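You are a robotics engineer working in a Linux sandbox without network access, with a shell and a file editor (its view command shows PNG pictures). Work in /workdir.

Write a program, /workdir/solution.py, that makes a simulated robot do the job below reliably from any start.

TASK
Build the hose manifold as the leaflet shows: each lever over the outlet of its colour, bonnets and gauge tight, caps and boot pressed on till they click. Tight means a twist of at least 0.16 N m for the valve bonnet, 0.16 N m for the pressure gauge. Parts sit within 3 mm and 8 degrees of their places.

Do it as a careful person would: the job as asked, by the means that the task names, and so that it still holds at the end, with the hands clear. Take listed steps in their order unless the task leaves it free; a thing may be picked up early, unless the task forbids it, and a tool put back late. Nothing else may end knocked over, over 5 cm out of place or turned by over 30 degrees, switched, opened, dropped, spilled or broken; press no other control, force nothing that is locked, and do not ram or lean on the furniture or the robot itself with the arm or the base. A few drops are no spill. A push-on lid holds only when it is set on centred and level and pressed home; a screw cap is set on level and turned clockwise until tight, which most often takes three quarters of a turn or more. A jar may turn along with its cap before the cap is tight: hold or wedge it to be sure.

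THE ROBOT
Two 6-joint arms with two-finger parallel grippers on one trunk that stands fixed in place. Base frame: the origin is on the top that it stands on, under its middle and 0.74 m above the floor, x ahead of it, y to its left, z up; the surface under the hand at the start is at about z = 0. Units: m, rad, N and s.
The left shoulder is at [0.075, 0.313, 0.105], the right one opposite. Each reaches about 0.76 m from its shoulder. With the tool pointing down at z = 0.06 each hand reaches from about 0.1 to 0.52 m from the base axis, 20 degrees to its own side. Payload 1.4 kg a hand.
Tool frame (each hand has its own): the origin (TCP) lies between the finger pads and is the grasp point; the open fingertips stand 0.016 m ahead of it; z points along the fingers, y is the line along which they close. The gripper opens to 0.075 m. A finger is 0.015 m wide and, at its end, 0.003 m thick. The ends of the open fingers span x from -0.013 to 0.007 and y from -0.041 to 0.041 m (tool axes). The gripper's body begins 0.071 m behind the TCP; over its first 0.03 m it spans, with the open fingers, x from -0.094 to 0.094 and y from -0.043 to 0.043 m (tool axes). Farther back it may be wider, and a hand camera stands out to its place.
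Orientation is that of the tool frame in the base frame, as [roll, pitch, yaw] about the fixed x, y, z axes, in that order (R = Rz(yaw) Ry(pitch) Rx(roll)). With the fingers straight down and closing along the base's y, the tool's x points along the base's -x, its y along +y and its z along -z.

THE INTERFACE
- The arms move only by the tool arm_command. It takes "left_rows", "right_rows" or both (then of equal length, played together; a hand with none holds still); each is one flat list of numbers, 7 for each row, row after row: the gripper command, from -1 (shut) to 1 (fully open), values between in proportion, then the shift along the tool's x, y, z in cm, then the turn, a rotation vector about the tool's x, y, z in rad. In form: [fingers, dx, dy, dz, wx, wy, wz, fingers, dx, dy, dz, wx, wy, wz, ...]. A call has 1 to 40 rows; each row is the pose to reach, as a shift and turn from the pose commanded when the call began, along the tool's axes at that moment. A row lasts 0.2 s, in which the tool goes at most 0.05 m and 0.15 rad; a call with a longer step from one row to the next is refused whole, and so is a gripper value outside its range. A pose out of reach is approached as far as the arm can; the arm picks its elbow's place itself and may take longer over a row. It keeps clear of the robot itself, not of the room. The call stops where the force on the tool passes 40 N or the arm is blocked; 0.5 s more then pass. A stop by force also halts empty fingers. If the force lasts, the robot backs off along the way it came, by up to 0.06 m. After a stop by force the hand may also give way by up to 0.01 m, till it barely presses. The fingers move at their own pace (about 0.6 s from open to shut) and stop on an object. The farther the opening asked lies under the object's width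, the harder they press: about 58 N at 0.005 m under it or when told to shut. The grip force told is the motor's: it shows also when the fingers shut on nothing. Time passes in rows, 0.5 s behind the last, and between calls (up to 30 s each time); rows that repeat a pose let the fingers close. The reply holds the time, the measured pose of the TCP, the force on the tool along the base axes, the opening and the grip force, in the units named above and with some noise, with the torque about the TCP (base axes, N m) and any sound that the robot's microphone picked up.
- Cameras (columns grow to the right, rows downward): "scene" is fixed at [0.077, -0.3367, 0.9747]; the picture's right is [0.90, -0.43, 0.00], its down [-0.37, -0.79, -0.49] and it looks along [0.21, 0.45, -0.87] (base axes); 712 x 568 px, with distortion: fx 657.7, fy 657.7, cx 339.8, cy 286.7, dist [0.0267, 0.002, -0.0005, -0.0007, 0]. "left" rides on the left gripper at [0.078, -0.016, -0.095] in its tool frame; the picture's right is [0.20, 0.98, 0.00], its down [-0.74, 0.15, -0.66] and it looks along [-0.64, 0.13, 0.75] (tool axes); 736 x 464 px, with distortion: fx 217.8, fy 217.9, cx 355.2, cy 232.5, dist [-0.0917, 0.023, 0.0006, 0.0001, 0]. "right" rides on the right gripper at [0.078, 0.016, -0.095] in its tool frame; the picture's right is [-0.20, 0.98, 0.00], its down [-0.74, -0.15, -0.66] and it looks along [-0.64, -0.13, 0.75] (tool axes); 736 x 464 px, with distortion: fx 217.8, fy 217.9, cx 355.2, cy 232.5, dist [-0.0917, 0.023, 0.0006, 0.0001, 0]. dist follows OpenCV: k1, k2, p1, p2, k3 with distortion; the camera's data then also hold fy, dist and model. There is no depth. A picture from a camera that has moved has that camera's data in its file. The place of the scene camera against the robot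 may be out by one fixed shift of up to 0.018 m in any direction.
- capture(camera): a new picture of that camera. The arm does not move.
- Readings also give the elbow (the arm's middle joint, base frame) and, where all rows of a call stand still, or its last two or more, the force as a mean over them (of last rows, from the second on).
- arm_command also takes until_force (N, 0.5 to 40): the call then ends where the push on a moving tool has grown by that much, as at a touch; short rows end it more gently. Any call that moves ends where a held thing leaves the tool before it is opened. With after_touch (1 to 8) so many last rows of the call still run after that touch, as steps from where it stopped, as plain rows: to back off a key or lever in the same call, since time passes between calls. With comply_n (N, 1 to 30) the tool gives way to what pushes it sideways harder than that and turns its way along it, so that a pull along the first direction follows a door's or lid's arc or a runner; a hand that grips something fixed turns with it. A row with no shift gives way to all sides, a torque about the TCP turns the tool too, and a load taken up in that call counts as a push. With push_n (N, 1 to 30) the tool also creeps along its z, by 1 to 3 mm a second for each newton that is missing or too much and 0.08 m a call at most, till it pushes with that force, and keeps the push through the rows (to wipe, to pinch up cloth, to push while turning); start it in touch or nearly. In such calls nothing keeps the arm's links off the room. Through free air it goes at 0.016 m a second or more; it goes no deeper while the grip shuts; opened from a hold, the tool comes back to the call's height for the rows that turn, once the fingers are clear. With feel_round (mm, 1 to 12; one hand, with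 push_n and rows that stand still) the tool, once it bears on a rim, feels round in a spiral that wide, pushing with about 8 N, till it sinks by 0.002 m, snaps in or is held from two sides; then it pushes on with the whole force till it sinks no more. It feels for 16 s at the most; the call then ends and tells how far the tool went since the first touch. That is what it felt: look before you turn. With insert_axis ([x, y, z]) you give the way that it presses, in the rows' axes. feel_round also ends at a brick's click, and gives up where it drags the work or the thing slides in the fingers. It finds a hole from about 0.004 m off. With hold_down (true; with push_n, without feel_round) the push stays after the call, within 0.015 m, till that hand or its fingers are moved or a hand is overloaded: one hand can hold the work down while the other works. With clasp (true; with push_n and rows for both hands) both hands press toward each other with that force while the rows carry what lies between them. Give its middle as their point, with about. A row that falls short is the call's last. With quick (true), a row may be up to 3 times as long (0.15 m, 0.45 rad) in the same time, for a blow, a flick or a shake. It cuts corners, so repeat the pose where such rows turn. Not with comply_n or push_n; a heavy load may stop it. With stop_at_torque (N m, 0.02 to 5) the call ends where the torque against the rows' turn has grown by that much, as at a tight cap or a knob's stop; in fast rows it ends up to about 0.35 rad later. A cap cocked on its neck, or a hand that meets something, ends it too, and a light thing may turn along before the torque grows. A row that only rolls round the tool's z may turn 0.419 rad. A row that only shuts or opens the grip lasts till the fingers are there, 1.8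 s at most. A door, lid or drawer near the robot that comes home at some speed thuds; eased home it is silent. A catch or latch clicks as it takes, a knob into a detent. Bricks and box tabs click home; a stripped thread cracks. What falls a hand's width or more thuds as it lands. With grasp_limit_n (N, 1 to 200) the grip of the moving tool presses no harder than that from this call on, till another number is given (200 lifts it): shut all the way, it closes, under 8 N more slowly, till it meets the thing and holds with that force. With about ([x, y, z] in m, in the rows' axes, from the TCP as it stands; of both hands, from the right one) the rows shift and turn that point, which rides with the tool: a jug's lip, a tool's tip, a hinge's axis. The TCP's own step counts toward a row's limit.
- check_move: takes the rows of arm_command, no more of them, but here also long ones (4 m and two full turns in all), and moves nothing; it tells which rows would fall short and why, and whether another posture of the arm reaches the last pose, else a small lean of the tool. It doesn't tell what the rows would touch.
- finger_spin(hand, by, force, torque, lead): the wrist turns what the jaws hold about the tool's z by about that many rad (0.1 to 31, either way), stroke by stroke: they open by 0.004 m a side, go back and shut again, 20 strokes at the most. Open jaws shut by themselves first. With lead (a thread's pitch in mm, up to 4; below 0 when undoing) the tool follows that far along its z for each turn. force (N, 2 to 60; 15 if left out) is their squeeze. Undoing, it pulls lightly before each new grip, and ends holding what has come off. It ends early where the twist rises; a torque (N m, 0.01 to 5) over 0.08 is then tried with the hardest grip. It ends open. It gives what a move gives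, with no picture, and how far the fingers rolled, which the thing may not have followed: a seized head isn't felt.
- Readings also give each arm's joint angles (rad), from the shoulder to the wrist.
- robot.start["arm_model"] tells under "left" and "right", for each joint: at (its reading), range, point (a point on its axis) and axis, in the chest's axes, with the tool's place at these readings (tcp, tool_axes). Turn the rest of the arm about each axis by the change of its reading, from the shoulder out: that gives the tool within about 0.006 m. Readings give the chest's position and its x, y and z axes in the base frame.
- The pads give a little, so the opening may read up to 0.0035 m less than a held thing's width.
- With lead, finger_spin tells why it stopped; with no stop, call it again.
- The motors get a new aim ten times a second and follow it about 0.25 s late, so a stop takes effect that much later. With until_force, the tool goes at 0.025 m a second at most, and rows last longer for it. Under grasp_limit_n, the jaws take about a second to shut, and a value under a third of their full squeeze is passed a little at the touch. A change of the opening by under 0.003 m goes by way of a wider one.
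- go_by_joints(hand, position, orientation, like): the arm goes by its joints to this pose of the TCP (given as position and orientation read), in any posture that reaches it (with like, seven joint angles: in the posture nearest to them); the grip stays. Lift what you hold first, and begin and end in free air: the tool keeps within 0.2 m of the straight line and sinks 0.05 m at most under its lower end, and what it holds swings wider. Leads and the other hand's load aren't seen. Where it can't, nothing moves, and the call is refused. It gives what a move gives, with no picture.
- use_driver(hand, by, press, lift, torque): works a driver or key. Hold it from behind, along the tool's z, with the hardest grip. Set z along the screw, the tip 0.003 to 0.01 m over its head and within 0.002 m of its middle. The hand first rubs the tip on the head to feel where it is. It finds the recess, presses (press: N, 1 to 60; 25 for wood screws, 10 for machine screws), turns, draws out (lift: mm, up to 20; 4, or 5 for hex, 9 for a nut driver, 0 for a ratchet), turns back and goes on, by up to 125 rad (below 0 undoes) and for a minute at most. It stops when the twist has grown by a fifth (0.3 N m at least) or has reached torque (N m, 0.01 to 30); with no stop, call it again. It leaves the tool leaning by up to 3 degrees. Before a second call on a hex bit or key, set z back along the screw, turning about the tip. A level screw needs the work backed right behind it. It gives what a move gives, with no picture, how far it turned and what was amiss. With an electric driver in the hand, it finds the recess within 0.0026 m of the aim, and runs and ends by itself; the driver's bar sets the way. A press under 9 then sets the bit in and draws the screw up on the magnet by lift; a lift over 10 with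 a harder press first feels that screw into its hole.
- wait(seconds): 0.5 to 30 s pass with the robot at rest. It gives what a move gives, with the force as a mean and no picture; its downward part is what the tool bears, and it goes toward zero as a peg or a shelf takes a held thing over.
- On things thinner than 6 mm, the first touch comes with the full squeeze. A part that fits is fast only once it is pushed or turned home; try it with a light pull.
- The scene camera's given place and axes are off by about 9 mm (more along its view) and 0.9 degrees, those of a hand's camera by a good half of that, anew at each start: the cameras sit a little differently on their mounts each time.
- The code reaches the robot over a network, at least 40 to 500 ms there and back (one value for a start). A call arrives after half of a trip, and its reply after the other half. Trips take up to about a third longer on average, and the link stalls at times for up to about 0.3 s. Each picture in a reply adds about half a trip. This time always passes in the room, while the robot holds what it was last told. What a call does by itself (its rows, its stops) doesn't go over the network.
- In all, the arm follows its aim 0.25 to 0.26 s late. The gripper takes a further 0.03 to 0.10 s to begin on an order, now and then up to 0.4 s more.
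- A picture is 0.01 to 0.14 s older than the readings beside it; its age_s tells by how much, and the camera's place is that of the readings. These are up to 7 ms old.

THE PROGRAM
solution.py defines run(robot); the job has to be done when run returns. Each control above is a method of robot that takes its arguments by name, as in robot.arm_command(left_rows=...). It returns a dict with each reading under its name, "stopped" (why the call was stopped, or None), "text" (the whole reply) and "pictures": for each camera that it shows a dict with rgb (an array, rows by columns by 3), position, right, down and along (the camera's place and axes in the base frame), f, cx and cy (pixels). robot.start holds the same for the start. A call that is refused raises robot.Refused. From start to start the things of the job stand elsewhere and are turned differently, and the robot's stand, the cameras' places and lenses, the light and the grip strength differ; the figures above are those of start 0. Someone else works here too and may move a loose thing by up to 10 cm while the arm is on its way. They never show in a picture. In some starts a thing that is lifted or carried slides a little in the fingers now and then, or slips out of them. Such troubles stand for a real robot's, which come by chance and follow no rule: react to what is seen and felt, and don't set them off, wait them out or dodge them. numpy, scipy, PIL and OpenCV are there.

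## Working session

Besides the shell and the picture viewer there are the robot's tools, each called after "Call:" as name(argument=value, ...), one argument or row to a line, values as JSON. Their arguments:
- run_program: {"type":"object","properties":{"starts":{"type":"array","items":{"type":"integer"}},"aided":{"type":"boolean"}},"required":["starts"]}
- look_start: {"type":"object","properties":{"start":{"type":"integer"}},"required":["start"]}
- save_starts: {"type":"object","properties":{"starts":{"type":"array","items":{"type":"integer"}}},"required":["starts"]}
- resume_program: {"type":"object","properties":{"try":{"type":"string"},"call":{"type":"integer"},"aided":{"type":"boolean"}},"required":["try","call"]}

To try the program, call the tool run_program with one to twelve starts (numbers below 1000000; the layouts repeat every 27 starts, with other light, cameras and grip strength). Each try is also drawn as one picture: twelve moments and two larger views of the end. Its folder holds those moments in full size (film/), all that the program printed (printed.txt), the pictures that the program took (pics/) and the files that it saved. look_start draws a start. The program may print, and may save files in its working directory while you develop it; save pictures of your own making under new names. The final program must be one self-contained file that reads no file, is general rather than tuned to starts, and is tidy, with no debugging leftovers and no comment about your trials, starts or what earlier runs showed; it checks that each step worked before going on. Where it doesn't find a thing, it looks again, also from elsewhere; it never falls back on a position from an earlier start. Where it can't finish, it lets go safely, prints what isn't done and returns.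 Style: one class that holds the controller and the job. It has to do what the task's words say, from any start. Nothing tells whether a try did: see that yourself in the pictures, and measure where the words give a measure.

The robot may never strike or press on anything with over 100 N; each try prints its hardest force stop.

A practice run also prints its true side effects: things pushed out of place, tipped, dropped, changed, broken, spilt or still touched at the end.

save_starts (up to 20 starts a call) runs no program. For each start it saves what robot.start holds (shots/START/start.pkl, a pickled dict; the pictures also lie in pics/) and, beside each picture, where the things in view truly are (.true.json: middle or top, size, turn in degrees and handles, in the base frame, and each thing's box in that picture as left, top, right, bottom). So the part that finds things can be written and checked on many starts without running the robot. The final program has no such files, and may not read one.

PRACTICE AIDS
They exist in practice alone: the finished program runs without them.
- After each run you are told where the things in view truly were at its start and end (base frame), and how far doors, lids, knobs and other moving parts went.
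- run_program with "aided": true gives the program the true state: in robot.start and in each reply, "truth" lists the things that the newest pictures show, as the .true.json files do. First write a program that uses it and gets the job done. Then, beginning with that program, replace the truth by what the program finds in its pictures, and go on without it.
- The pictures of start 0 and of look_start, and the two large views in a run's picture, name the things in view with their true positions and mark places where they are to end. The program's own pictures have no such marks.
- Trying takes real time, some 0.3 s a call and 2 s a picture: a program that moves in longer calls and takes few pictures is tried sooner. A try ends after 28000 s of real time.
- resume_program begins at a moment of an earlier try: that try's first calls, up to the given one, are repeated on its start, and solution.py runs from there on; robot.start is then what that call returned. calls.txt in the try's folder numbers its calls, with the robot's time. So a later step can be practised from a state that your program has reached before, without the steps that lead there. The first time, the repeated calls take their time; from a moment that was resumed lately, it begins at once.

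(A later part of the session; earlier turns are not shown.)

```bash
cd /workdir; cat src/d_see.py
```

```text
    # ---------------------------------------------------------------- seeing

    def camera_at(self, arm, q, errors):
        return self.tip(arm, q, errors) @ arm.mount @ nudge(errors[6:12])

    def look(self, arm):
        picture = self.robot.capture(camera=arm.name)["pictures"][arm.name]
        arm.q = self.blend(arm, camera_pose(picture) @ inv(arm.mount), arm.q, 0.004)
        image = cv2.GaussianBlur(np.asarray(picture["rgb"], np.float32), (0, 0), 0.6)
        view = Record(arm=arm, q=arm.q, pose=self.camera_at(arm, arm.q, arm.errors), image=image,
                      focal=np.array([picture["f"], picture["fy"]]), centre=np.array([picture["cx"], picture["cy"]]),
                      distortion=picture["dist"], varied=None)
        shown = np.zeros(image.shape[:2], np.uint8)
        shown[3:350, 3:-3] = 1
        for side in (1, -1):
            finger = [(x, side * (arm.width / 2 + y), z) for x, y, z in FINGER * MM]
            pixels = to_pixels(view, carry(inv(arm.mount @ nudge(arm.errors[6:12])), finger))
            hull = cv2.convexHull(np.round(pixels).astype(np.int32))
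            cv2.fillConvexPoly(shown, hull, 0)
            cv2.polylines(shown, [hull], True, 0, 4 if arm.errors.any() else 16)
        view.open = shown > 0
        if arm.grey is None:
            arm.grey = self.table_colour(view)
        view.colours = colours_of(image, arm.grey)
        return view

    def table_colour(self, view):
        spots = np.stack(np.meshgrid(np.arange(0.15, 0.56, 0.01), np.arange(-0.2, 0.6, 0.01), [0]), -1).reshape(-1, 3)
        spots = spots[carry(inv(view.pose), spots)[:, 2] > 0.1]
        pixels = project(view, spots)
        colours = value_at(view.image, pixels[value_at(view.open, pixels)])
        colours = colours[(colours.max(1) < 245) & (colours.min(1) > 40)]
        return np.median(colours / colours.mean(1, keepdims=True), axis=0)

    def spot(self, view, slack, near=None):
        """The things that a picture shows; slack is how far the camera's height may be off."""
        found = [self.sight(view, thing.kind, thing.frame, slack, search) for thing in self.things for search in (6, 16)
                 if near is not None and norm(thing.middle - near) < 0.01]
        patches = [(kind, main_solid(kind)) for kind in SHAPES] + [("gauge", SHAPES["gauge"][2])]
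        for colour in {main.colour for _, main in patches}:
            mask = ((view.colours == colour) & view.open).astype(np.uint8)
            for contour in cv2.findContours(mask, cv2.RETR_EXTERNAL, cv2.CHAIN_APPROX_NONE)[0]:
                hull = cv2.convexHull(contour)
                if cv2.contourArea(hull) >= 25:
                    found += [self.sight(view, kind, frame, slack) for kind, main in patches if main.colour == colour
                              for frame in self.guesses(view, kind, main, hull, near)]
        kept = []
        for sighting in sorted(filter(None, found), key=lambda s: -s.score):
            if all(norm(sighting.pixel - other.pixel) * sighting.distance / view.focal[0] > 0.014 for other in kept):
                kept.append(sighting)
        return kept

    def guesses(self, view, kind, main, hull, near):
        """The ways in which a thing could rest so that its solid main shows as this patch of colour."""
        moments, eye, is_stem = cv2.moments(hull), view.pose[:3, 3], main is not main_solid(kind)
        pixel = np.array([moments["m10"], moments["m01"]]) / moments["m00"]
        for rest, headings in RESTS.get(kind, STANDING)[is_stem:]:
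            middle = carry(rest, middle_of(kind, main))
            place = on_level(view, pixel, middle[2])[0]
            if norm(place - eye) > 0.58 or (near is not None and norm((place - near)[:2]) > 0.15):
                continue
            if "lever" in kind:
                patch = cv2.moments((on_level(view, hull[:, 0], middle[2])[:, :2] / MM).astype(np.float32))
                place = np.array([patch["m10"] / patch["m00"] * MM, patch["m01"] / patch["m00"] * MM, middle[2]])
                headings = np.arctan2(2 * patch["mu11"], patch["mu20"] - patch["mu02"]) / 2 + np.array([0, np.pi])
            ranked = []
            for heading in headings:
                frame = upright(place, heading) @ pose(-middle) @ rest
                if main.colour == WHITE and frame[:3, 2] @ unit(eye - place) < 0.2:
                    continue
                shape = placed([Record(**{**vars(main), "edges": "T" if main.colour == WHITE else "TB"})], frame)
                model = cv2.convexHull(project(view, edges_of(shape, eye, 0.005)[0]).astype(np.float32))
                common, area = cv2.intersectConvexConvex(model, hull.astype(np.float32))[0], cv2.contourArea(model)
                overlap = common / (area + moments["m00"] - common)
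                if overlap < 0.2 and "lever" not in kind:
                    break
                if overlap > 0.5:
                    ranked.append((edge_score(view, SHAPES[kind], frame) if is_stem else overlap, frame))
            yield from (frame for _, frame in sorted(ranked, key=lambda r: -r[0])[:2])

    def sight(self, view, kind, frame, slack, search=0):
        """Fits one thing near frame; None if it isn't there. For a thing that is expected within
        search pixels, a clear outline is enough."""
        solids = SHAPES[kind][:2] if kind == "plug" else SHAPES[kind]
        turns = 0.2 if frame[2, 2] < 0.95 or not solids[0].round else 0
        frame, edges = fit(view, solids, frame, [0.01, 0.01, slack, 3 * slack, 3 * slack, turns], search or 3,
                           pivot=middle_of(kind))
        colour, shown = colour_match(view, solids, frame) if edges > 0.35 else (0, 0)
        if search and edges > 0.45:
            colour = max(colour, 0.7)
        if colour < 0.35 or shown < 0.7:
            return None
        middle = carry(frame, middle_of(kind))
        return Record(kind=kind, view=view, frame=frame, pixel=project(view, middle), jacobian=None,
                      score=edges * min(colour + 0.2, 1), distance=norm(middle - view.pose[:3, 3]))

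    def resting_frame(self, sighting, table=0.0):
        """Where a sighted thing rests, given that it rests on the table at that height."""
        kind, frame = sighting.kind, sighting.frame
        rest = min((rest for rest, _ in RESTS.get(kind, STANDING)), key=lambda r: abs(r[2, 2] - frame[2, 2]))
        middle = carry(rest, middle_of(kind))
        heading = bearing((frame @ inv(rest))[:3, 0])
        return upright(on_level(sighting.view, sighting.pixel, middle[2] + table)[0], heading) @ pose(-middle) @ rest

    def gather(self, sightings, gate):
        """Groups sightings into things."""
        things = []
        for sighting in sorted(sightings, key=lambda s: s.distance / s.score):
            frame = self.resting_frame(sighting)
            middle = carry(frame, middle_of(sighting.kind))
            same = [t for t in things if t.kind == sighting.kind and abs(t.middle[2] - middle[2]) < 1e-3
                    and all(s.view is not sighting.view for s in t.sightings)]
            thing = min(same, key=lambda t: norm(t.middle - middle), default=None)
            if thing and norm(thing.middle - middle) < gate * (sighting.distance / 0.3) ** 1.5:
                thing.sightings.append(sighting)
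            else:
                things.append(Record(kind=sighting.kind, frame=frame, middle=middle, sightings=[sighting]))
        return things

    def fingertip_pixels(self, views):
        """Where the tips of the open fingers show; they are what stays dark in all pictures."""
        light = np.percentile([view.image.mean(2) for view in views], 70, axis=0).astype(np.float32)
        arm, tips = views[0].arm, []
        for x, y in np.round(to_pixels(views[0], carry(inv(arm.mount), OPEN_TIPS))).astype(int):
            patch = cv2.resize(light[y - 28:y + 36, x - 28:x + 28], None, fx=4, fy=4, interpolation=cv2.INTER_CUBIC)
            dark = patch < (np.percentile(patch, 5) + np.median(patch[:100])) / 2
            labels = cv2.connectedComponents(dark.astype(np.uint8))[1]
            rows, columns = np.nonzero(labels == np.bincount(labels[-1], labels[-1] > 0).argmax())
            tips.append([(columns[rows < rows.min() + 10].mean() - 1.5) / 4 + x - 28, rows.min() / 4 - 0.5 + y - 28])
        return np.array(tips)

    def measures(self, view, points):
        """Where points, given in the camera's frame, show in the picture, and how far off they are."""
        return np.c_[to_pixels(view, points), norm(points, axis=1)]

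    def calibrate(self, marks, tolerance, rounds=3):
        """Finds the errors of the joints and camera mounts that make all sightings and touches agree."""
        marks = [mark for mark in marks if len(mark.sightings) > 1]
        size, changes = 2 * (ERRORS + len(marks)), 1e-5 * np.eye(ERRORS)
        for _ in range(rounds):
            normal, pull = np.eye(size) * 10, np.zeros(size)

            def add(columns, jacobian, miss, weight):
                normal[np.ix_(columns, columns)] += jacobian.T * weight @ jacobian
                pull[columns] += jacobian.T * weight @ miss

            for index, mark in enumerate(marks):
                for s in mark.sightings:
                    expected = self.measures(s.view, carry(inv(s.view.pose), mark.middle[None]))[0]
                    if s.jacobian is None:
                        points = [carry(v, mark.middle) for v in self.varied(s.view)]
                        points += [carry(inv(s.view.pose), mark.middle + 1e-5 * e) for e in np.eye(3)[:2]]
                        s.jacobian = (self.measures(s.view, np.array(points)) - expected).T / 1e-5
                    columns = np.r_[np.arange(ERRORS) + ERRORS * (s.view.arm is self.right),
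                                    2 * (ERRORS + index) + np.arange(2)]
                    noise = np.r_[[np.hypot(0.6, 0.12 / s.distance)] * 2, 0.1 * s.distance ** 2 if s.distance < 0.21 else 1]
                    miss = np.r_[s.pixel, s.distance] - expected
                    add(columns, s.jacobian, miss, (s.score / noise) ** 2 / (1 + (norm(miss / noise) / tolerance) ** 2))
            for index, arm in enumerate(self.arms):
                view, columns = next(v for v in self.shots if v.arm is arm), np.arange(ERRORS) + ERRORS * index
                tips = [to_pixels(view, carry(inv(arm.mount @ nudge(arm.errors[6:12] + 1e-5 * e)), OPEN_TIPS)).ravel()
                        for e in np.eye(7)[:, 1:]]
                add(columns[6:12], (np.array(tips[1:]) - tips[0]).T / 1e-5, arm.tip_pixels.ravel() - tips[0], 3.0)
                add(columns, np.diag(1 / ERROR_SIZES), -arm.errors / ERROR_SIZES, 1.0)
                for touch in arm.touches:
                    height = self.tip_height(arm, touch.q)
                    if touch.slope is None:
                        touch.slope = np.array([[self.tip_height(arm, touch.q, arm.errors + e) - height for e in changes]]) / 1e-5
                    add(columns, touch.slope, np.array([-height]), 1 / (0.0005 ** 2 + (height / 6) ** 2))
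            step = np.linalg.solve(normal, pull)
            for index, arm in enumerate(self.arms):
                arm.errors = arm.errors + step[ERRORS * index:ERRORS * (index + 1)]
            for mark, shift in zip(marks, step[2 * ERRORS:].reshape(-1, 2)):
                mark.middle, mark.frame = mark.middle + [*shift, 0], moved(mark.frame, [*shift, 0])
            for view in self.shots:
                view.pose = self.camera_at(view.arm, view.q, view.arm.errors)

    def varied(self, view):
        """The base frame as the camera sees it, with each error of the arm changed a little."""
        if view.varied is None or view.varied[0] is not view.pose:
            view.varied = view.pose, [inv(self.camera_at(view.arm, view.q, view.arm.errors + 1e-5 * e)) for e in np.eye(ERRORS)]
        return view.varied[1]

    def map_table(self, views):
        """Calibrates the arms from these pictures and lists the things in them, the surest first."""
        self.shots += views
        sightings = [s for view in views for s in self.spot(view, 0.012) if s.score > 0.45]
        for gate, tolerance, distance in ((0.03, 12, 0.36), (0.02, 5, 0.45), (0.01, 2.5, 0.6)):
            self.calibrate(self.gather([s for s in sightings if s.distance < distance], gate), tolerance)
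        sightings = [s for view in views for s in self.spot(view, 0.002) if s.score > 0.4]
        things = self.gather(sightings, 0.006)
        self.calibrate(things, 1.5)
        for thing in things:
            thing.support = sum(s.score ** 2 for s in thing.sightings)
        return things

    def lies_free(self, sighting):
        """Whether this can be a loose thing, rather than a piece of the manifold or a drawing on the leaflet."""
        eye, fixtures = sighting.view.pose[:3, 3], self.fixtures()
        middle = carry(self.resting_frame(sighting), middle_of(sighting.kind))[None]
        return (sighting.kind not in ("seat", "port") and cast(fixtures, eye, middle - eye)[0][0] > 1
                and clearance(fixtures, middle)[0] > 0)

    def update_map(self, view, near=None):
        """Enters what a new picture shows lying about; returns those things."""
        shown = []
        for sighting in self.spot(view, 0.004, near):
            if sighting.score < 0.4 or not self.lies_free(sighting):
                continue
            frame = self.resting_frame(sighting)
            middle = carry(frame, middle_of(sighting.kind))
            same = [t for t in self.things if t.kind == sighting.kind and norm(t.middle - middle) < 0.02
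                    and abs(t.frame[2, 2] - frame[2, 2]) < 0.1 and all(t is not other for other in shown)]
            thing = max(same, key=lambda t: t.support, default=None)
            if thing is None:
                thing = self.enter_thing(sighting.kind, frame, 0)
            if all(sighting.distance / sighting.score < s.distance / s.score for s in thing.sightings):
                thing.frame = moved(frame, thing.middle - middle)
            thing.sightings.append(sighting)
            thing.support += sighting.score ** 2
            shown.append(thing)
        view.image = view.colours = view.open = None
        self.shots.append(view)
        for tolerance in (5, 1.5):
            self.calibrate(self.marks, tolerance, rounds=1)
        return shown

    def enter_thing(self, kind, frame, support):
        thing = Record(kind=kind, frame=frame, middle=carry(frame, middle_of(kind)), sightings=[], support=support)
        self.things.append(thing)
        self.marks.append(thing)
        return thing
```

```bash
cd /workdir; sed -n 1,400p src/e_job.py
```

```text
    # ---------------------------------------------------------------- the survey

    def tour(self, arm, aside=0):
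        """Takes pictures of the arm's side of the table, from lookouts that are turned aside by some degrees."""
        for index, (heading, reach, height, tilt, roll) in enumerate(LOOKOUTS[arm.name]):
            heading = rad(heading + arm.side * aside)
            goal = hand_pose(arm.base + polar(heading, reach) + UP * height, heading, rad(tilt), rad(roll + aside))
            if index:
                self.follow(arm, self.joint_path(arm, self.swing(arm, self.tip(arm), goal)))
            else:
                self.fly(arm, goal, WIDEST)
            yield self.look(arm)

    def survey(self):
        """Calibrates the arms, and finds the manifold and the parts."""
        self.park(self.left)
        self.park(self.right)
        views = []
        for arm in (self.right, self.left):
            views += self.tour(arm)
            arm.tip_pixels = self.fingertip_pixels([view for view in views if view.arm is arm])
        self.marks = self.map_table(views)
        self.find_body(views)
        self.find_leaflet(views)
        for thing in self.marks:
            thing.support = sum(s.score ** 2 for s in thing.sightings if self.lies_free(s))
        for thing in sorted(self.marks, key=lambda t: -t.support):
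            if thing.support > 0.45 and all(norm((thing.middle - other.middle)[:2]) > 0.022 for other in self.things):
                self.things.append(thing)
        for view in views:
            view.image = view.colours = view.open = None
        self.say("errors", *[a.errors[k:k + 6] for a in self.arms for k in (0, 6)]) #D
        self.say("body", self.body[:3, 3], np.degrees(bearing(self.body[:3, 0])), [v.name for v in self.valves]) #D
        self.say("things", " | ".join(k + " " + " ".join("%.1f%s" % (t.support, "L" * int(t.frame[2, 2] < .9)) for t in self.things if t.kind == k) for k in SHAPES)) #D

    def find_body(self, views):
        """Finds the manifold from its seats and port, and reads the colours of its outlets."""
        places = np.array([(0, PITCH, 0), (0, 0, 0), (0, -PITCH, 0), PORT])
        kinds = ("seat", "seat", "seat", "port")

        def matches(body):
            return [(place, t) for place, kind in zip(places, kinds) for t in self.marks
                    if t.kind == kind and norm((carry(body, place) - t.middle)[:2]) < 0.007]

        marks = [t for t in self.marks if t.kind in kinds]
        bodies = [upright(one.middle * [1, 1, 0], bearing(other.middle - one.middle) - bearing(places[j] - places[i]))
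                  @ pose(-places[i]) for one, other in permutations(marks, 2) for i, j in permutations(range(4), 2)
                  if (one.kind, other.kind) == (kinds[i], kinds[j])]
        found = max(map(matches, bodies), key=lambda pairs: sum(t.support ** 0.5 for _, t in pairs), default=[])
        if len(found) < 3:
            raise Trouble("the manifold is not in sight")
        model, seen = np.array([p for p, _ in found]), np.array([t.middle * [1, 1, 0] for _, t in found])
        one, other = model - model.mean(0), seen - seen.mean(0)
        self.body = upright(seen.mean(0), np.arctan2(np.cross(one, other)[:, 2].sum(), (one * other).sum())) @ pose(-model.mean(0))
        band = np.array([(x, 22 * np.sin(a), 30 + 22 * np.cos(a)) for x in (-49, -45, -41) for a in (-0.6, 0, 0.6)]) * MM
        names, votes = ("green", "yellow", "blue"), np.zeros((3, 3))
        for view, (index, place) in product(views, enumerate(places[:3])):
            points = carry(self.body, place + band)
            if unit(carry(inv(view.pose), points))[:, 2].min() > 0.55:
                pixels = project(view, points)
                colours = value_at(view.colours, pixels)[value_at(view.open, pixels)]
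                votes[index] += [(colours == colour).sum() for colour in (GREEN, BRASS, BLUE)]
        self.say("votes", votes.tolist()) #D
        order = max(permutations(range(3)), key=lambda order: votes[range(3), order].sum())
        *self.valves, self.port = (Record(name=name, frame=self.body @ pose(place), solids=SHAPES[kind], done=[],
                                          heading=0.0)
                                   for name, place, kind in zip([*(names[i] for i in order), "port"], places, kinds))

    def find_leaflet(self, views):
        """Finds the foot of the leaflet behind the manifold, which shows as a straight step from grey to white."""
        ahead, aside = self.body[0, 3] + np.arange(0.08, 0.3, 0.002), self.body[1, 3] + np.arange(-0.45, 0.45, 0.005)
        spots = np.stack(np.meshgrid(ahead, aside, [0], indexing="ij"), -1).reshape(-1, 3)
        total = count = 0
        for view in views:
            pixels, eye = project(view, spots), view.pose[:3, 3]
            shows = value_at(view.open, pixels) & (unit(carry(inv(view.pose), spots))[:, 2] > 0.45)
            shows = (shows & (cast(self.fixtures(), eye, spots - eye)[0] > 1)).reshape(len(ahead), -1)
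            light = np.log(value_at(view.image, pixels).mean(1) + 1).reshape(len(ahead), -1)
            both = shows[6:] & shows[:-6]
            total, count = total + both * np.clip(light[6:] - light[:-6], -0.25, 0.25), count + both
        width = round(2 * LEAFLET[0].half[1] / 0.005)
        steps = cv2.blur(total / np.maximum(count, 1), (width, 3), borderType=cv2.BORDER_CONSTANT)
        row, column = np.unravel_index(steps.argmax(), steps.shape)
        self.say("leaflet", np.array([ahead[row + 3], aside[column]]), "%.2f" % steps.max()) #D
        self.leaflet = placed(LEAFLET, pose((ahead[row + 3], aside[column], 0)))

    def fixtures(self):
        stations = [s for station in (*self.valves, self.port) for s in placed(station.solids, station.frame)]
        return placed(BODY, self.body) + stations + self.leaflet

    def obstacles(self, arm, near, but=None, reach=0.17):
        """The solids round a place that an arm has to keep clear of."""
        solids = [s for thing in without(self.things, but) for s in placed(SHAPES[thing.kind], thing.frame)]
        solids += self.fixtures() + ROBOT + placed(ARM_BASE, pose(without(self.arms, arm)[0].base))
        return [s for s in solids if norm((s.frame[:3, 3] - near)[:2]) < reach + norm(s.half)]

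    def obstacles_round(self, station):
        foot = station.frame[:3, 3]
        return [s for s in self.obstacles(self.left, foot) if norm((s.frame[:3, 3] - foot)[:2]) > 0.03]

    # ---------------------------------------------------------------- planning

    def room_for(self, arm, hand, opening, obstacles, rise=0.012):
        """How much room the hand has in a pose, which counts as little when the arm is nearly stretched.

        It is below zero if the hand can't get there, or can't rise from there."""
        finger = FINGER_POINTS + [0, opening / 2, 0]
        local = np.vstack([finger, finger * [1, -1, 1], PALM_POINTS])
        points = carry(hand, local)
        room = min(clearance(obstacles, points).min(), points[local[:, 2] < -0.05, 2].min() + 0.004)
        outward = (hand[:3, 3] - arm.base) * [1, 1, 0]
        for back in np.arange(0, norm(outward) - SWING_REACH, 0.05):
            room = min(room, clearance(self.leaflet, points + UP * 0.1 - unit(outward) * back).min())
        q = self.joints_for(arm, hand) if room > 0 else None
        if q is None or self.joints_for(arm, moved(hand, UP * rise), q) is None:
            return -1
        return min(room, 0.035 * (q[2] - ELBOW_STRAIGHT) ** 2)

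    def room_by_robot(self, arm, hand):
        """How far the hand can stray from a pose near one of the arms' bases before the robot would meet itself."""
        if all(norm((hand[:3, 3] - a.base)[:2]) > 0.19 and norm(((hand @ arm.mount)[:3, 3] - a.base)[:2]) > 0.11 for a in self.arms):
            return 1.0
        try:
            path = self.route(arm, hand)
            path = path[::-(len(path) // 18 + 1)][::-1]
            rooms = [-1] * len(path)
            for room, stray in ((-1, 0.003), (0.003, 0.009)):
                for angle, height in product(rad([45, 135, 225, 315]), (0.018, -stray / 2)):
                    path += self.joint_path(arm, [moved(hand, polar(angle, stray) + UP * height)])
                    rooms.append(room)
            answer = self.robot.check_move(**self.rows_for(arm, path))["text"]
        except (Trouble, self.robot.Refused):
            return -1
        short = re.search(r"fall short: row (\d+)", answer)
        self.say("      check", len(path), answer[:90]) #D
        return rooms[int(short[1]) - 1] if short else 0.009

    def opening_for(self, kind):
        return min(PARTS[kind].width + 0.022, WIDEST)

    def holding(self, in_hand, foot, heading):
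        """The hand's pose that holds a thing upright with its foot there."""
        return upright(foot, heading) @ inv(in_hand)

    def can_mount(self, kind, in_hand, station, heading):
        part, foot = PARTS[kind], station.frame[:3, 3]
        obstacles = self.obstacles_round(station)
        low = max(part.home, 0.075 - part.grip)
        hand = self.holding(in_hand, foot + UP * low, heading)
        return self.room_for(self.left, hand, self.opening_for(kind), obstacles, top_of(station.solids) + 0.01 - low) > 0.008

    def mounting_heading(self, kind, in_hand, station):
        """Which way a part, held like this, should point as it is mounted; None if it can't be mounted so."""
        inward = bearing(self.left.base - station.frame[:3, 3])
        twist = FIRST_TWIST * bool(PARTS[kind].turns)
        headings = [station.heading] if "lever" in kind else inward + twist / 2 + rad([0, 12, -12, 24, -24, 36, -36])
        return next((heading for heading in headings
                     if all(self.can_mount(kind, in_hand, station, h) for h in {heading, heading - twist})), None)

    def lever_heading(self, kind, valve):
        """The way nearest to its outlet in which a lever can be set on."""
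        outlet, inward = bearing(-self.body[:3, 0]), bearing(self.left.base - valve.frame[:3, 3])
        for heading in outlet + np.sign(wrap(inward - outlet)) * rad(np.arange(0, 66, 8)):
            if abs(wrap(heading - inward)) < rad(62) and self.can_mount(
                    kind, inv(hand_pose(UP * 0.003, np.pi, rad(26))), valve, heading):
                return heading
        raise DeadEnd(f"the {valve.name} valve is out of reach")

    def grasps(self, thing):
        """The ways of gripping a thing. Each costs the more, the more awkward it is and the more it is like one
        that was tried there in vain."""
        kind, lean = thing.kind, thing.frame[:3, 2]
        for arm in self.arms:
            outward, reach = bearing(thing.middle - arm.base), norm((thing.middle - arm.base)[:2])
            if reach > 0.78 or arm.side * outward < rad(-125):
                continue
            tried = [g for g in self.tried if g.arm is arm and norm(g.thing.middle - thing.middle) < 0.03]
            if "lever" in kind:
                heading = bearing(thing.frame[:3, 0])
                ways = [(heading + np.pi, 0, 0)] + [(heading + flip + rad(skew), rad(skew), 0.055)
                                                   for flip in (0, np.pi) for skew in range(-48, 49, 12)]
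            elif lean[2] < 0.95:
                ways = [(bearing(lean) + flip, 0, 0) for flip in (0, np.pi)]
            else:
                ways = [(outward + rad(offset), 0, 0) for offset in range(-105, 106, 15)]
            lowest = -44 if lean[2] < 0.95 else -20 if reach < 0.17 else 7
            for (yaw, skew, along), tilt in product(ways, range(lowest, 70 if reach > 0.5 else 47, 3)):
                grasp = Record(thing=thing, arm=arm, yaw=yaw, tilt=rad(tilt), skew=skew, along=along,
                               opening=min(self.opening_for(kind) + 0.03 * abs(skew), WIDEST))
                in_hand = tilt + np.degrees(np.arcsin(np.clip(lean @ polar(yaw), -1, 1)))
                grasp.direct = arm is self.left and not along and 0 <= in_hand <= 31
                grasp.cost = (abs((in_hand if grasp.direct else tilt) - PARTS[kind].tilt) + 0.4 * abs(np.degrees(skew))
                              + 0.12 * abs(np.degrees(wrap(yaw - outward))) + RELAY_COST * (not grasp.direct) + 15 * (reach < 0.17)
                              + sum(12 for g in tried if abs(wrap(g.yaw - yaw)) < rad(20) and abs(g.tilt - rad(tilt)) < rad(7)))
                yield grasp

    def grasp_poses(self, grasp, frame):
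        """The hand's pose for a grasp of a thing at frame, and that thing's pose in the shut hand."""
        kind, height = grasp.thing.kind, PARTS[grasp.thing.kind].grip
        above = (height == 0) * 0.009 * abs(np.sin(grasp.tilt)) - 0.005 * norm(frame[:2, 2])
        beyond = polar(grasp.yaw, (0.004 if height else 0.008) * np.sin(grasp.tilt) * (frame[2, 2] > 0.95))
        hand = hand_pose(carry(frame, (grasp.along, 0, height)) + UP * above + beyond, grasp.yaw, grasp.tilt)
        if "lever" in kind:
            heading = grasp.yaw + np.round((bearing(frame[:3, 0]) - grasp.yaw) / np.pi) * np.pi
            return hand, inv(hand) @ upright(carry(frame, (grasp.along, 0, 0)), heading) @ pose((-grasp.along, 0, 0))
        across = unit(np.cross(-hand[:3, 1], frame[:3, 2]))
        return hand, inv(hand) @ pose(frame[:3, 3], np.c_[across, np.cross(frame[:3, 2], across), frame[:3, 2]])

    def plan(self, things, station):
        """The best grasp by which one of the things can be mounted, or put down in a better place."""
        obstacles = {(id(t), arm.name): self.obstacles(arm, t.middle, but=t) for t, arm in product(things, self.arms)}
        best, headings = None, {}
        for grasp in sorted((grasp for thing in things for grasp in self.grasps(thing)), key=lambda grasp: grasp.cost):
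            if best and grasp.cost > best.cost:
                break
            arm, thing, (hand, in_hand) = grasp.arm, grasp.thing, self.grasp_poses(grasp, grasp.thing.frame)
            room = self.room_for(arm, hand, grasp.opening, obstacles[id(thing), arm.name])
            if room < 0.001:
                continue
            if grasp.direct and (id(thing), grasp.tilt) not in headings:
                headings[id(thing), grasp.tilt] = self.mounting_heading(thing.kind, in_hand, station)
            heading = headings[id(thing), grasp.tilt] if grasp.direct else None
            if heading is None and all(carry(stance @ inv(in_hand), PALM_POINTS)[:, 2].min() < 0 for stance in stances(thing.kind)):
                continue
            cost = grasp.cost + 2 * RELAY_COST * (grasp.direct and heading is None)
            if not best or cost + tightness(room) < best.cost:
                room = min(room, self.room_by_robot(arm, hand))
            if room >= 0.001 and (not best or cost + tightness(room) < best.cost):
                best = Record(**{**vars(grasp), "cost": cost + tightness(room), "room": room, "heading": heading})
        return best

    def free_place(self, arm):
        """The pose in which to put the held thing down, so that the left hand can take it well."""
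        kind, in_hand = arm.held.kind, arm.held.frame
        spots = np.array([(x, y, 0.0) for x in np.arange(0.1, 0.5, 0.02) for y in np.arange(-0.14, 0.7, 0.02)])
        free = clearance(self.obstacles(arm, spots.mean(0), reach=1), spots)
        reach, own = (norm(spots - a.base, axis=1) for a in (self.left, arm))
        costs = 600 * np.maximum(0.075 - free, 0) + 60 * abs(reach - 0.33) + 150 * np.maximum(own - 0.38, 0)
        costs += 1000 * np.maximum(0.23 - np.minimum(reach, own), 0)
        facing = (self.left if "lever" in kind else arm).base
        places = [(costs[i] + 0.1 * abs(offset) + 30 * (stance[2, 2] < 0.95),
                   upright(spots[i], bearing(facing - spots[i]) + rad(offset)) @ stance)
                  for i in np.argsort(costs)[:60] for offset in range(-180, 180, 15) for stance in stances(kind)
                  if carry(stance @ inv(in_hand), PALM_POINTS)[:, 2].min() > 0]
        for _, frame in sorted(places, key=lambda place: place[0]):
            spot, hand = frame[:3, 3], frame @ inv(in_hand)
            if frame[:3, 2] @ unit(spot - self.left.base) < -0.05:
                continue
            obstacles, points = self.obstacles(arm, spot), edges_of(placed(SHAPES[kind], frame), spot + UP, 0.01)[0]
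            if (clearance(obstacles, points).min() > 0.012 and self.room_for(arm, hand, self.opening_for(kind), obstacles) > 0.004
                    and self.room_by_robot(arm, hand) > 0.004):
                return frame
        raise Trouble(f"there is no room to put the {kind} down")

    # ---------------------------------------------------------------- taking and putting down

    def fetch(self, kind, station):
        """Gets a part into the left hand, held so that it can be mounted; returns which way it should point then."""
        asides = [9, 18]
        for _ in range(12):
            wanted = 1 if station is self.port or "lever" in kind else sum(kind not in v.done for v in self.valves)
            things = sorted((t for t in self.things if t.kind == kind), key=lambda t: -t.support)[:wanted]
            grasp = self.plan(things, station)
            if (grasp is None or grasp.room < 0.0025) and any(self.drag(*way) for way in product(things, self.arms)):
                continue
            if grasp is None and not asides:
                raise DeadEnd(f"no {kind} is within reach")
            if grasp is None:
                self.search(kind, asides.pop(0))
            elif self.pick(grasp):
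                if grasp.heading is not None:
                    return grasp.heading
                self.put_down(grasp.arm)
        raise Trouble(f"the {kind} could not be picked up")

    def search(self, kind, aside):
        """Looks over the table again, from other places, till a thing of a kind is well seen."""
        self.say("search", kind) #D
        self.things = [t for t in self.things if t.kind != kind]
        for arm in sorted(self.arms, key=lambda arm: arm.parked):
            for view in self.tour(arm, aside):
                if any(t.kind == kind and t.support > 1.2 for t in self.update_map(view)):
                    return

    def viewpoints(self, arm, thing, hand, opening):
        """Poses from which to look at a thing that the hand is bound for; the first is over the hand's pose there."""
        hover, lean = moved(hand, UP * 0.085), hand[:3, 2] * [1, 1, 0]
        back = moved(hover, -0.06 * lean)
        if norm(lean) > 0.42 and self.room_for(arm, back, opening, self.obstacles(arm, back[:3, 3], but=thing)) > 0.005:
            yield back
        yield hover
        earlier = [self.tip(arm, s.view.q) for s in sorted(thing.sightings, key=lambda s: s.distance / s.score) if s.view.arm is arm]
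        yield from [place for place in earlier if place[2, 3] > 0.13 and norm((place - hover)[:3, 3]) > 0.04][:1]
        outward, reach = bearing(thing.middle - arm.base), norm((thing.middle - arm.base)[:2])
        yield hand_pose(arm.base + polar(outward, np.clip(reach - 0.04, 0.18, 0.54)) + UP * TRAVEL_HEIGHT, outward, rad(8), rad(60))

    def find_below(self, arm, thing, hand, opening):
        """Brings the hand over its pose at a thing; whether the thing is seen to lie there still."""
        planned, axis, known = thing.frame, 0 if "lever" in thing.kind else 2, len(self.marks)
        for place in self.viewpoints(arm, thing, hand, opening):
            self.fly(arm, place, opening)
            seen = self.sees(self.look(arm), thing)
            if seen or any(t.kind == thing.kind and t.support > 0.45 for t in self.marks[known:]):
                break
            self.say("   not seen") #D
        if not seen:
            self.say("   gone") #D
            self.things = without(self.things, thing)
            return False
        thing.frame = self.resting_frame(thing.sightings[-1])
        thing.middle = carry(thing.frame, middle_of(thing.kind))
        self.say("   look1", (thing.frame - planned)[:3, 3], "%.2f" % thing.sightings[-1].score) #D
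        if norm((thing.frame - planned)[:3, 3]) > 0.012 or thing.frame[:3, axis] @ planned[:3, axis] < np.cos(rad(12)):
            return False
        if norm((place - hand)[:2, 3]) > 0.05:
            self.fly(arm, moved(hand, UP * 0.085))
        elif norm((place - hand)[:2, 3]) > 0.001:
            self.glide(arm, moved(hand, UP * 0.085), rest=0)
        return True

    def drag(self, thing, arm):
        """Draws a far, flat thing nearer with the shut fingertips on its top; False if that can't be tried.

        The hand lies on its side for this, which lets it reach farther."""
        solids = SHAPES[thing.kind]
        if top_of(solids) > 0.03 or not 0.55 < norm(thing.middle - arm.base) < 0.8:
            return False
        outward, obstacles = bearing(thing.middle - arm.base), self.obstacles(arm, thing.middle, but=thing)
        rim = edges_of(placed(solids, thing.frame), thing.middle + UP, 0.01)[0]

        def hands(shift, tilt, roll):
            top = thing.middle * [1, 1, 0] + UP * (main_solid(thing.kind).high + 0.003)
            return [hand_pose(top + shift * share, outward, tilt, roll) for share in np.linspace(0, 1, 10)]

        def merit(way):
            room = min(self.room_for(arm, hand, 0, obstacles) for hand in hands(*way)[::3])
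            return min(room, 0.006) + 0.05 * (way[0] @ polar(outward + np.pi) - 0.01 * way[1]) if room > 0.002 else -1

        shifts = [polar(outward + rad(aside), -length) for aside in range(-60, 61, 20) for length in (0.05, 0.09)]
        shifts = [shift for shift in shifts if all(clearance(obstacles, rim + shift * share).min() > 0.012 for share in (0.5, 1))]
        way = max(product(shifts, rad(np.arange(40, 65, 4)), rad([90, -90])), key=merit, default=None)
        if way is None or merit(way) < 0:
            return False
        self.say("drag", thing.kind, arm.name, thing.middle, way[0], np.degrees(way[1]), np.degrees(way[2])) #D
        if self.find_below(arm, thing, hands(*way)[0], 0.04):
            start = moved(hands(*way)[0], polar(outward, 0.003) - self.dip_drift(arm, 0.008))
            self.glide(arm, start, opening=0, rest=2)
            self.steer(arm, start[:3, 3], 0.002, height_tolerance=0.003, tries=3)
            self.touch_down(arm)
            self.say("   on top", self.tip(arm)[:3, 3] - thing.middle * [1, 1, 0]) #D
            self.truth(thing.kind.split()[-1]) #D
            top, count = self.tip(arm), round(norm(way[0]) / 0.004)
            path = self.joint_path(arm, [moved(top, way[0] * (i + 1) / count) for i in range(count)])
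            self.follow(arm, [q - 10 * self.jacobian(arm, q)[2] / STIFFNESS for q in [arm.q] * 2 + path])
            self.say("   dragged to", (self.tip(arm) - top)[:3, 3], self.reply[arm.name + "_wrist_force"]) #D
            if self.tip_height(arm) > 0.5 * main_solid(thing.kind).high - 0.002:
                self.things = without(self.things, thing)
                self.enter_thing(thing.kind, moved(thing.frame, (self.tip(arm) - top)[:3, 3] * [1, 1, 0]), 10)
            self.rest(arm)
            self.glide(arm, moved(self.tip(arm), UP * 0.05))
        return True

    def pick(self, grasp):
        """Picks a thing up; False if it isn't where it was."""
        arm, thing, part = grasp.arm, grasp.thing, PARTS[grasp.thing.kind]
        self.say("pick", thing.kind, arm.name, thing.middle, "yaw %.0f tilt %.0f skew %.0f" % tuple(np.degrees([wrap(grasp.yaw - bearing(thing.middle - arm.base)), grasp.tilt, grasp.skew])), "room %.0f" % (1000 * grasp.room), "direct" if grasp.heading is not None else "relay") #D
        self.tried.append(grasp)
        for _ in range(2):
            planned = thing.frame
            if not self.find_below(arm, thing, self.grasp_poses(grasp, planned)[0], grasp.opening):
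                return False
            frame = thing.frame
            if "lever" in thing.kind:
                grasp.yaw += wrap(bearing(frame[:3, 0]) - bearing(planned[:3, 0]))
            hand = self.grasp_poses(grasp, frame)[0]
            if self.room_for(arm, hand, grasp.opening, self.obstacles(arm, thing.middle, but=thing)) < min(0.001, grasp.room / 4):
                self.say("   no room") #D
                return False
            if not self.glide(arm, moved(hand, UP * 0.016), rest=2):
                return False
            if self.sees(self.look(arm), thing):
                break
            self.say("   look2 failed") #D
        sighting = thing.sightings[-1] #D
        self.say("   look2", (self.resting_frame(sighting) - frame)[:3, 3], "%.2f" % sighting.score, "depth z %.1f" % (1000 * sighting.frame[2, 3])) #D
        hand, in_hand = self.grasp_poses(grasp, self.close_frame(thing, 0.0, 0.0035))
        if part.grip:
            self.steer(arm, hand[:3, 3], 0.001, height_tolerance=0.0012)
        for _ in range(0 if part.grip else 2):
            self.steer(arm, hand[:3, 3] - self.dip_drift(arm, 0.007), 0.001, height_tolerance=0.002)
            self.touch_down(arm)
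            arm.touches.append(Record(q=arm.q, slope=None))
            hand, in_hand = self.grasp_poses(grasp, self.close_frame(thing, self.tip_height(arm), 0.001))
            self.say("   TOUCH %s %.1f" % (arm.name, 1000 * self.tip_height(arm)), "r %.2f" % norm((hand[:3, 3] - arm.base)[:2]), (hand - self.tip(arm))[:3, 3]) #D
            if norm((hand - self.tip(arm))[:2, 3]) < 0.003:
                break
        in_hand = inv(self.tip(arm)) @ hand @ in_hand
        in_hand[1, 3] -= carry(in_hand, (grasp.along, 0, part.grip))[1]
        self.grip(arm, thing.kind, in_hand, grasp.along)
```

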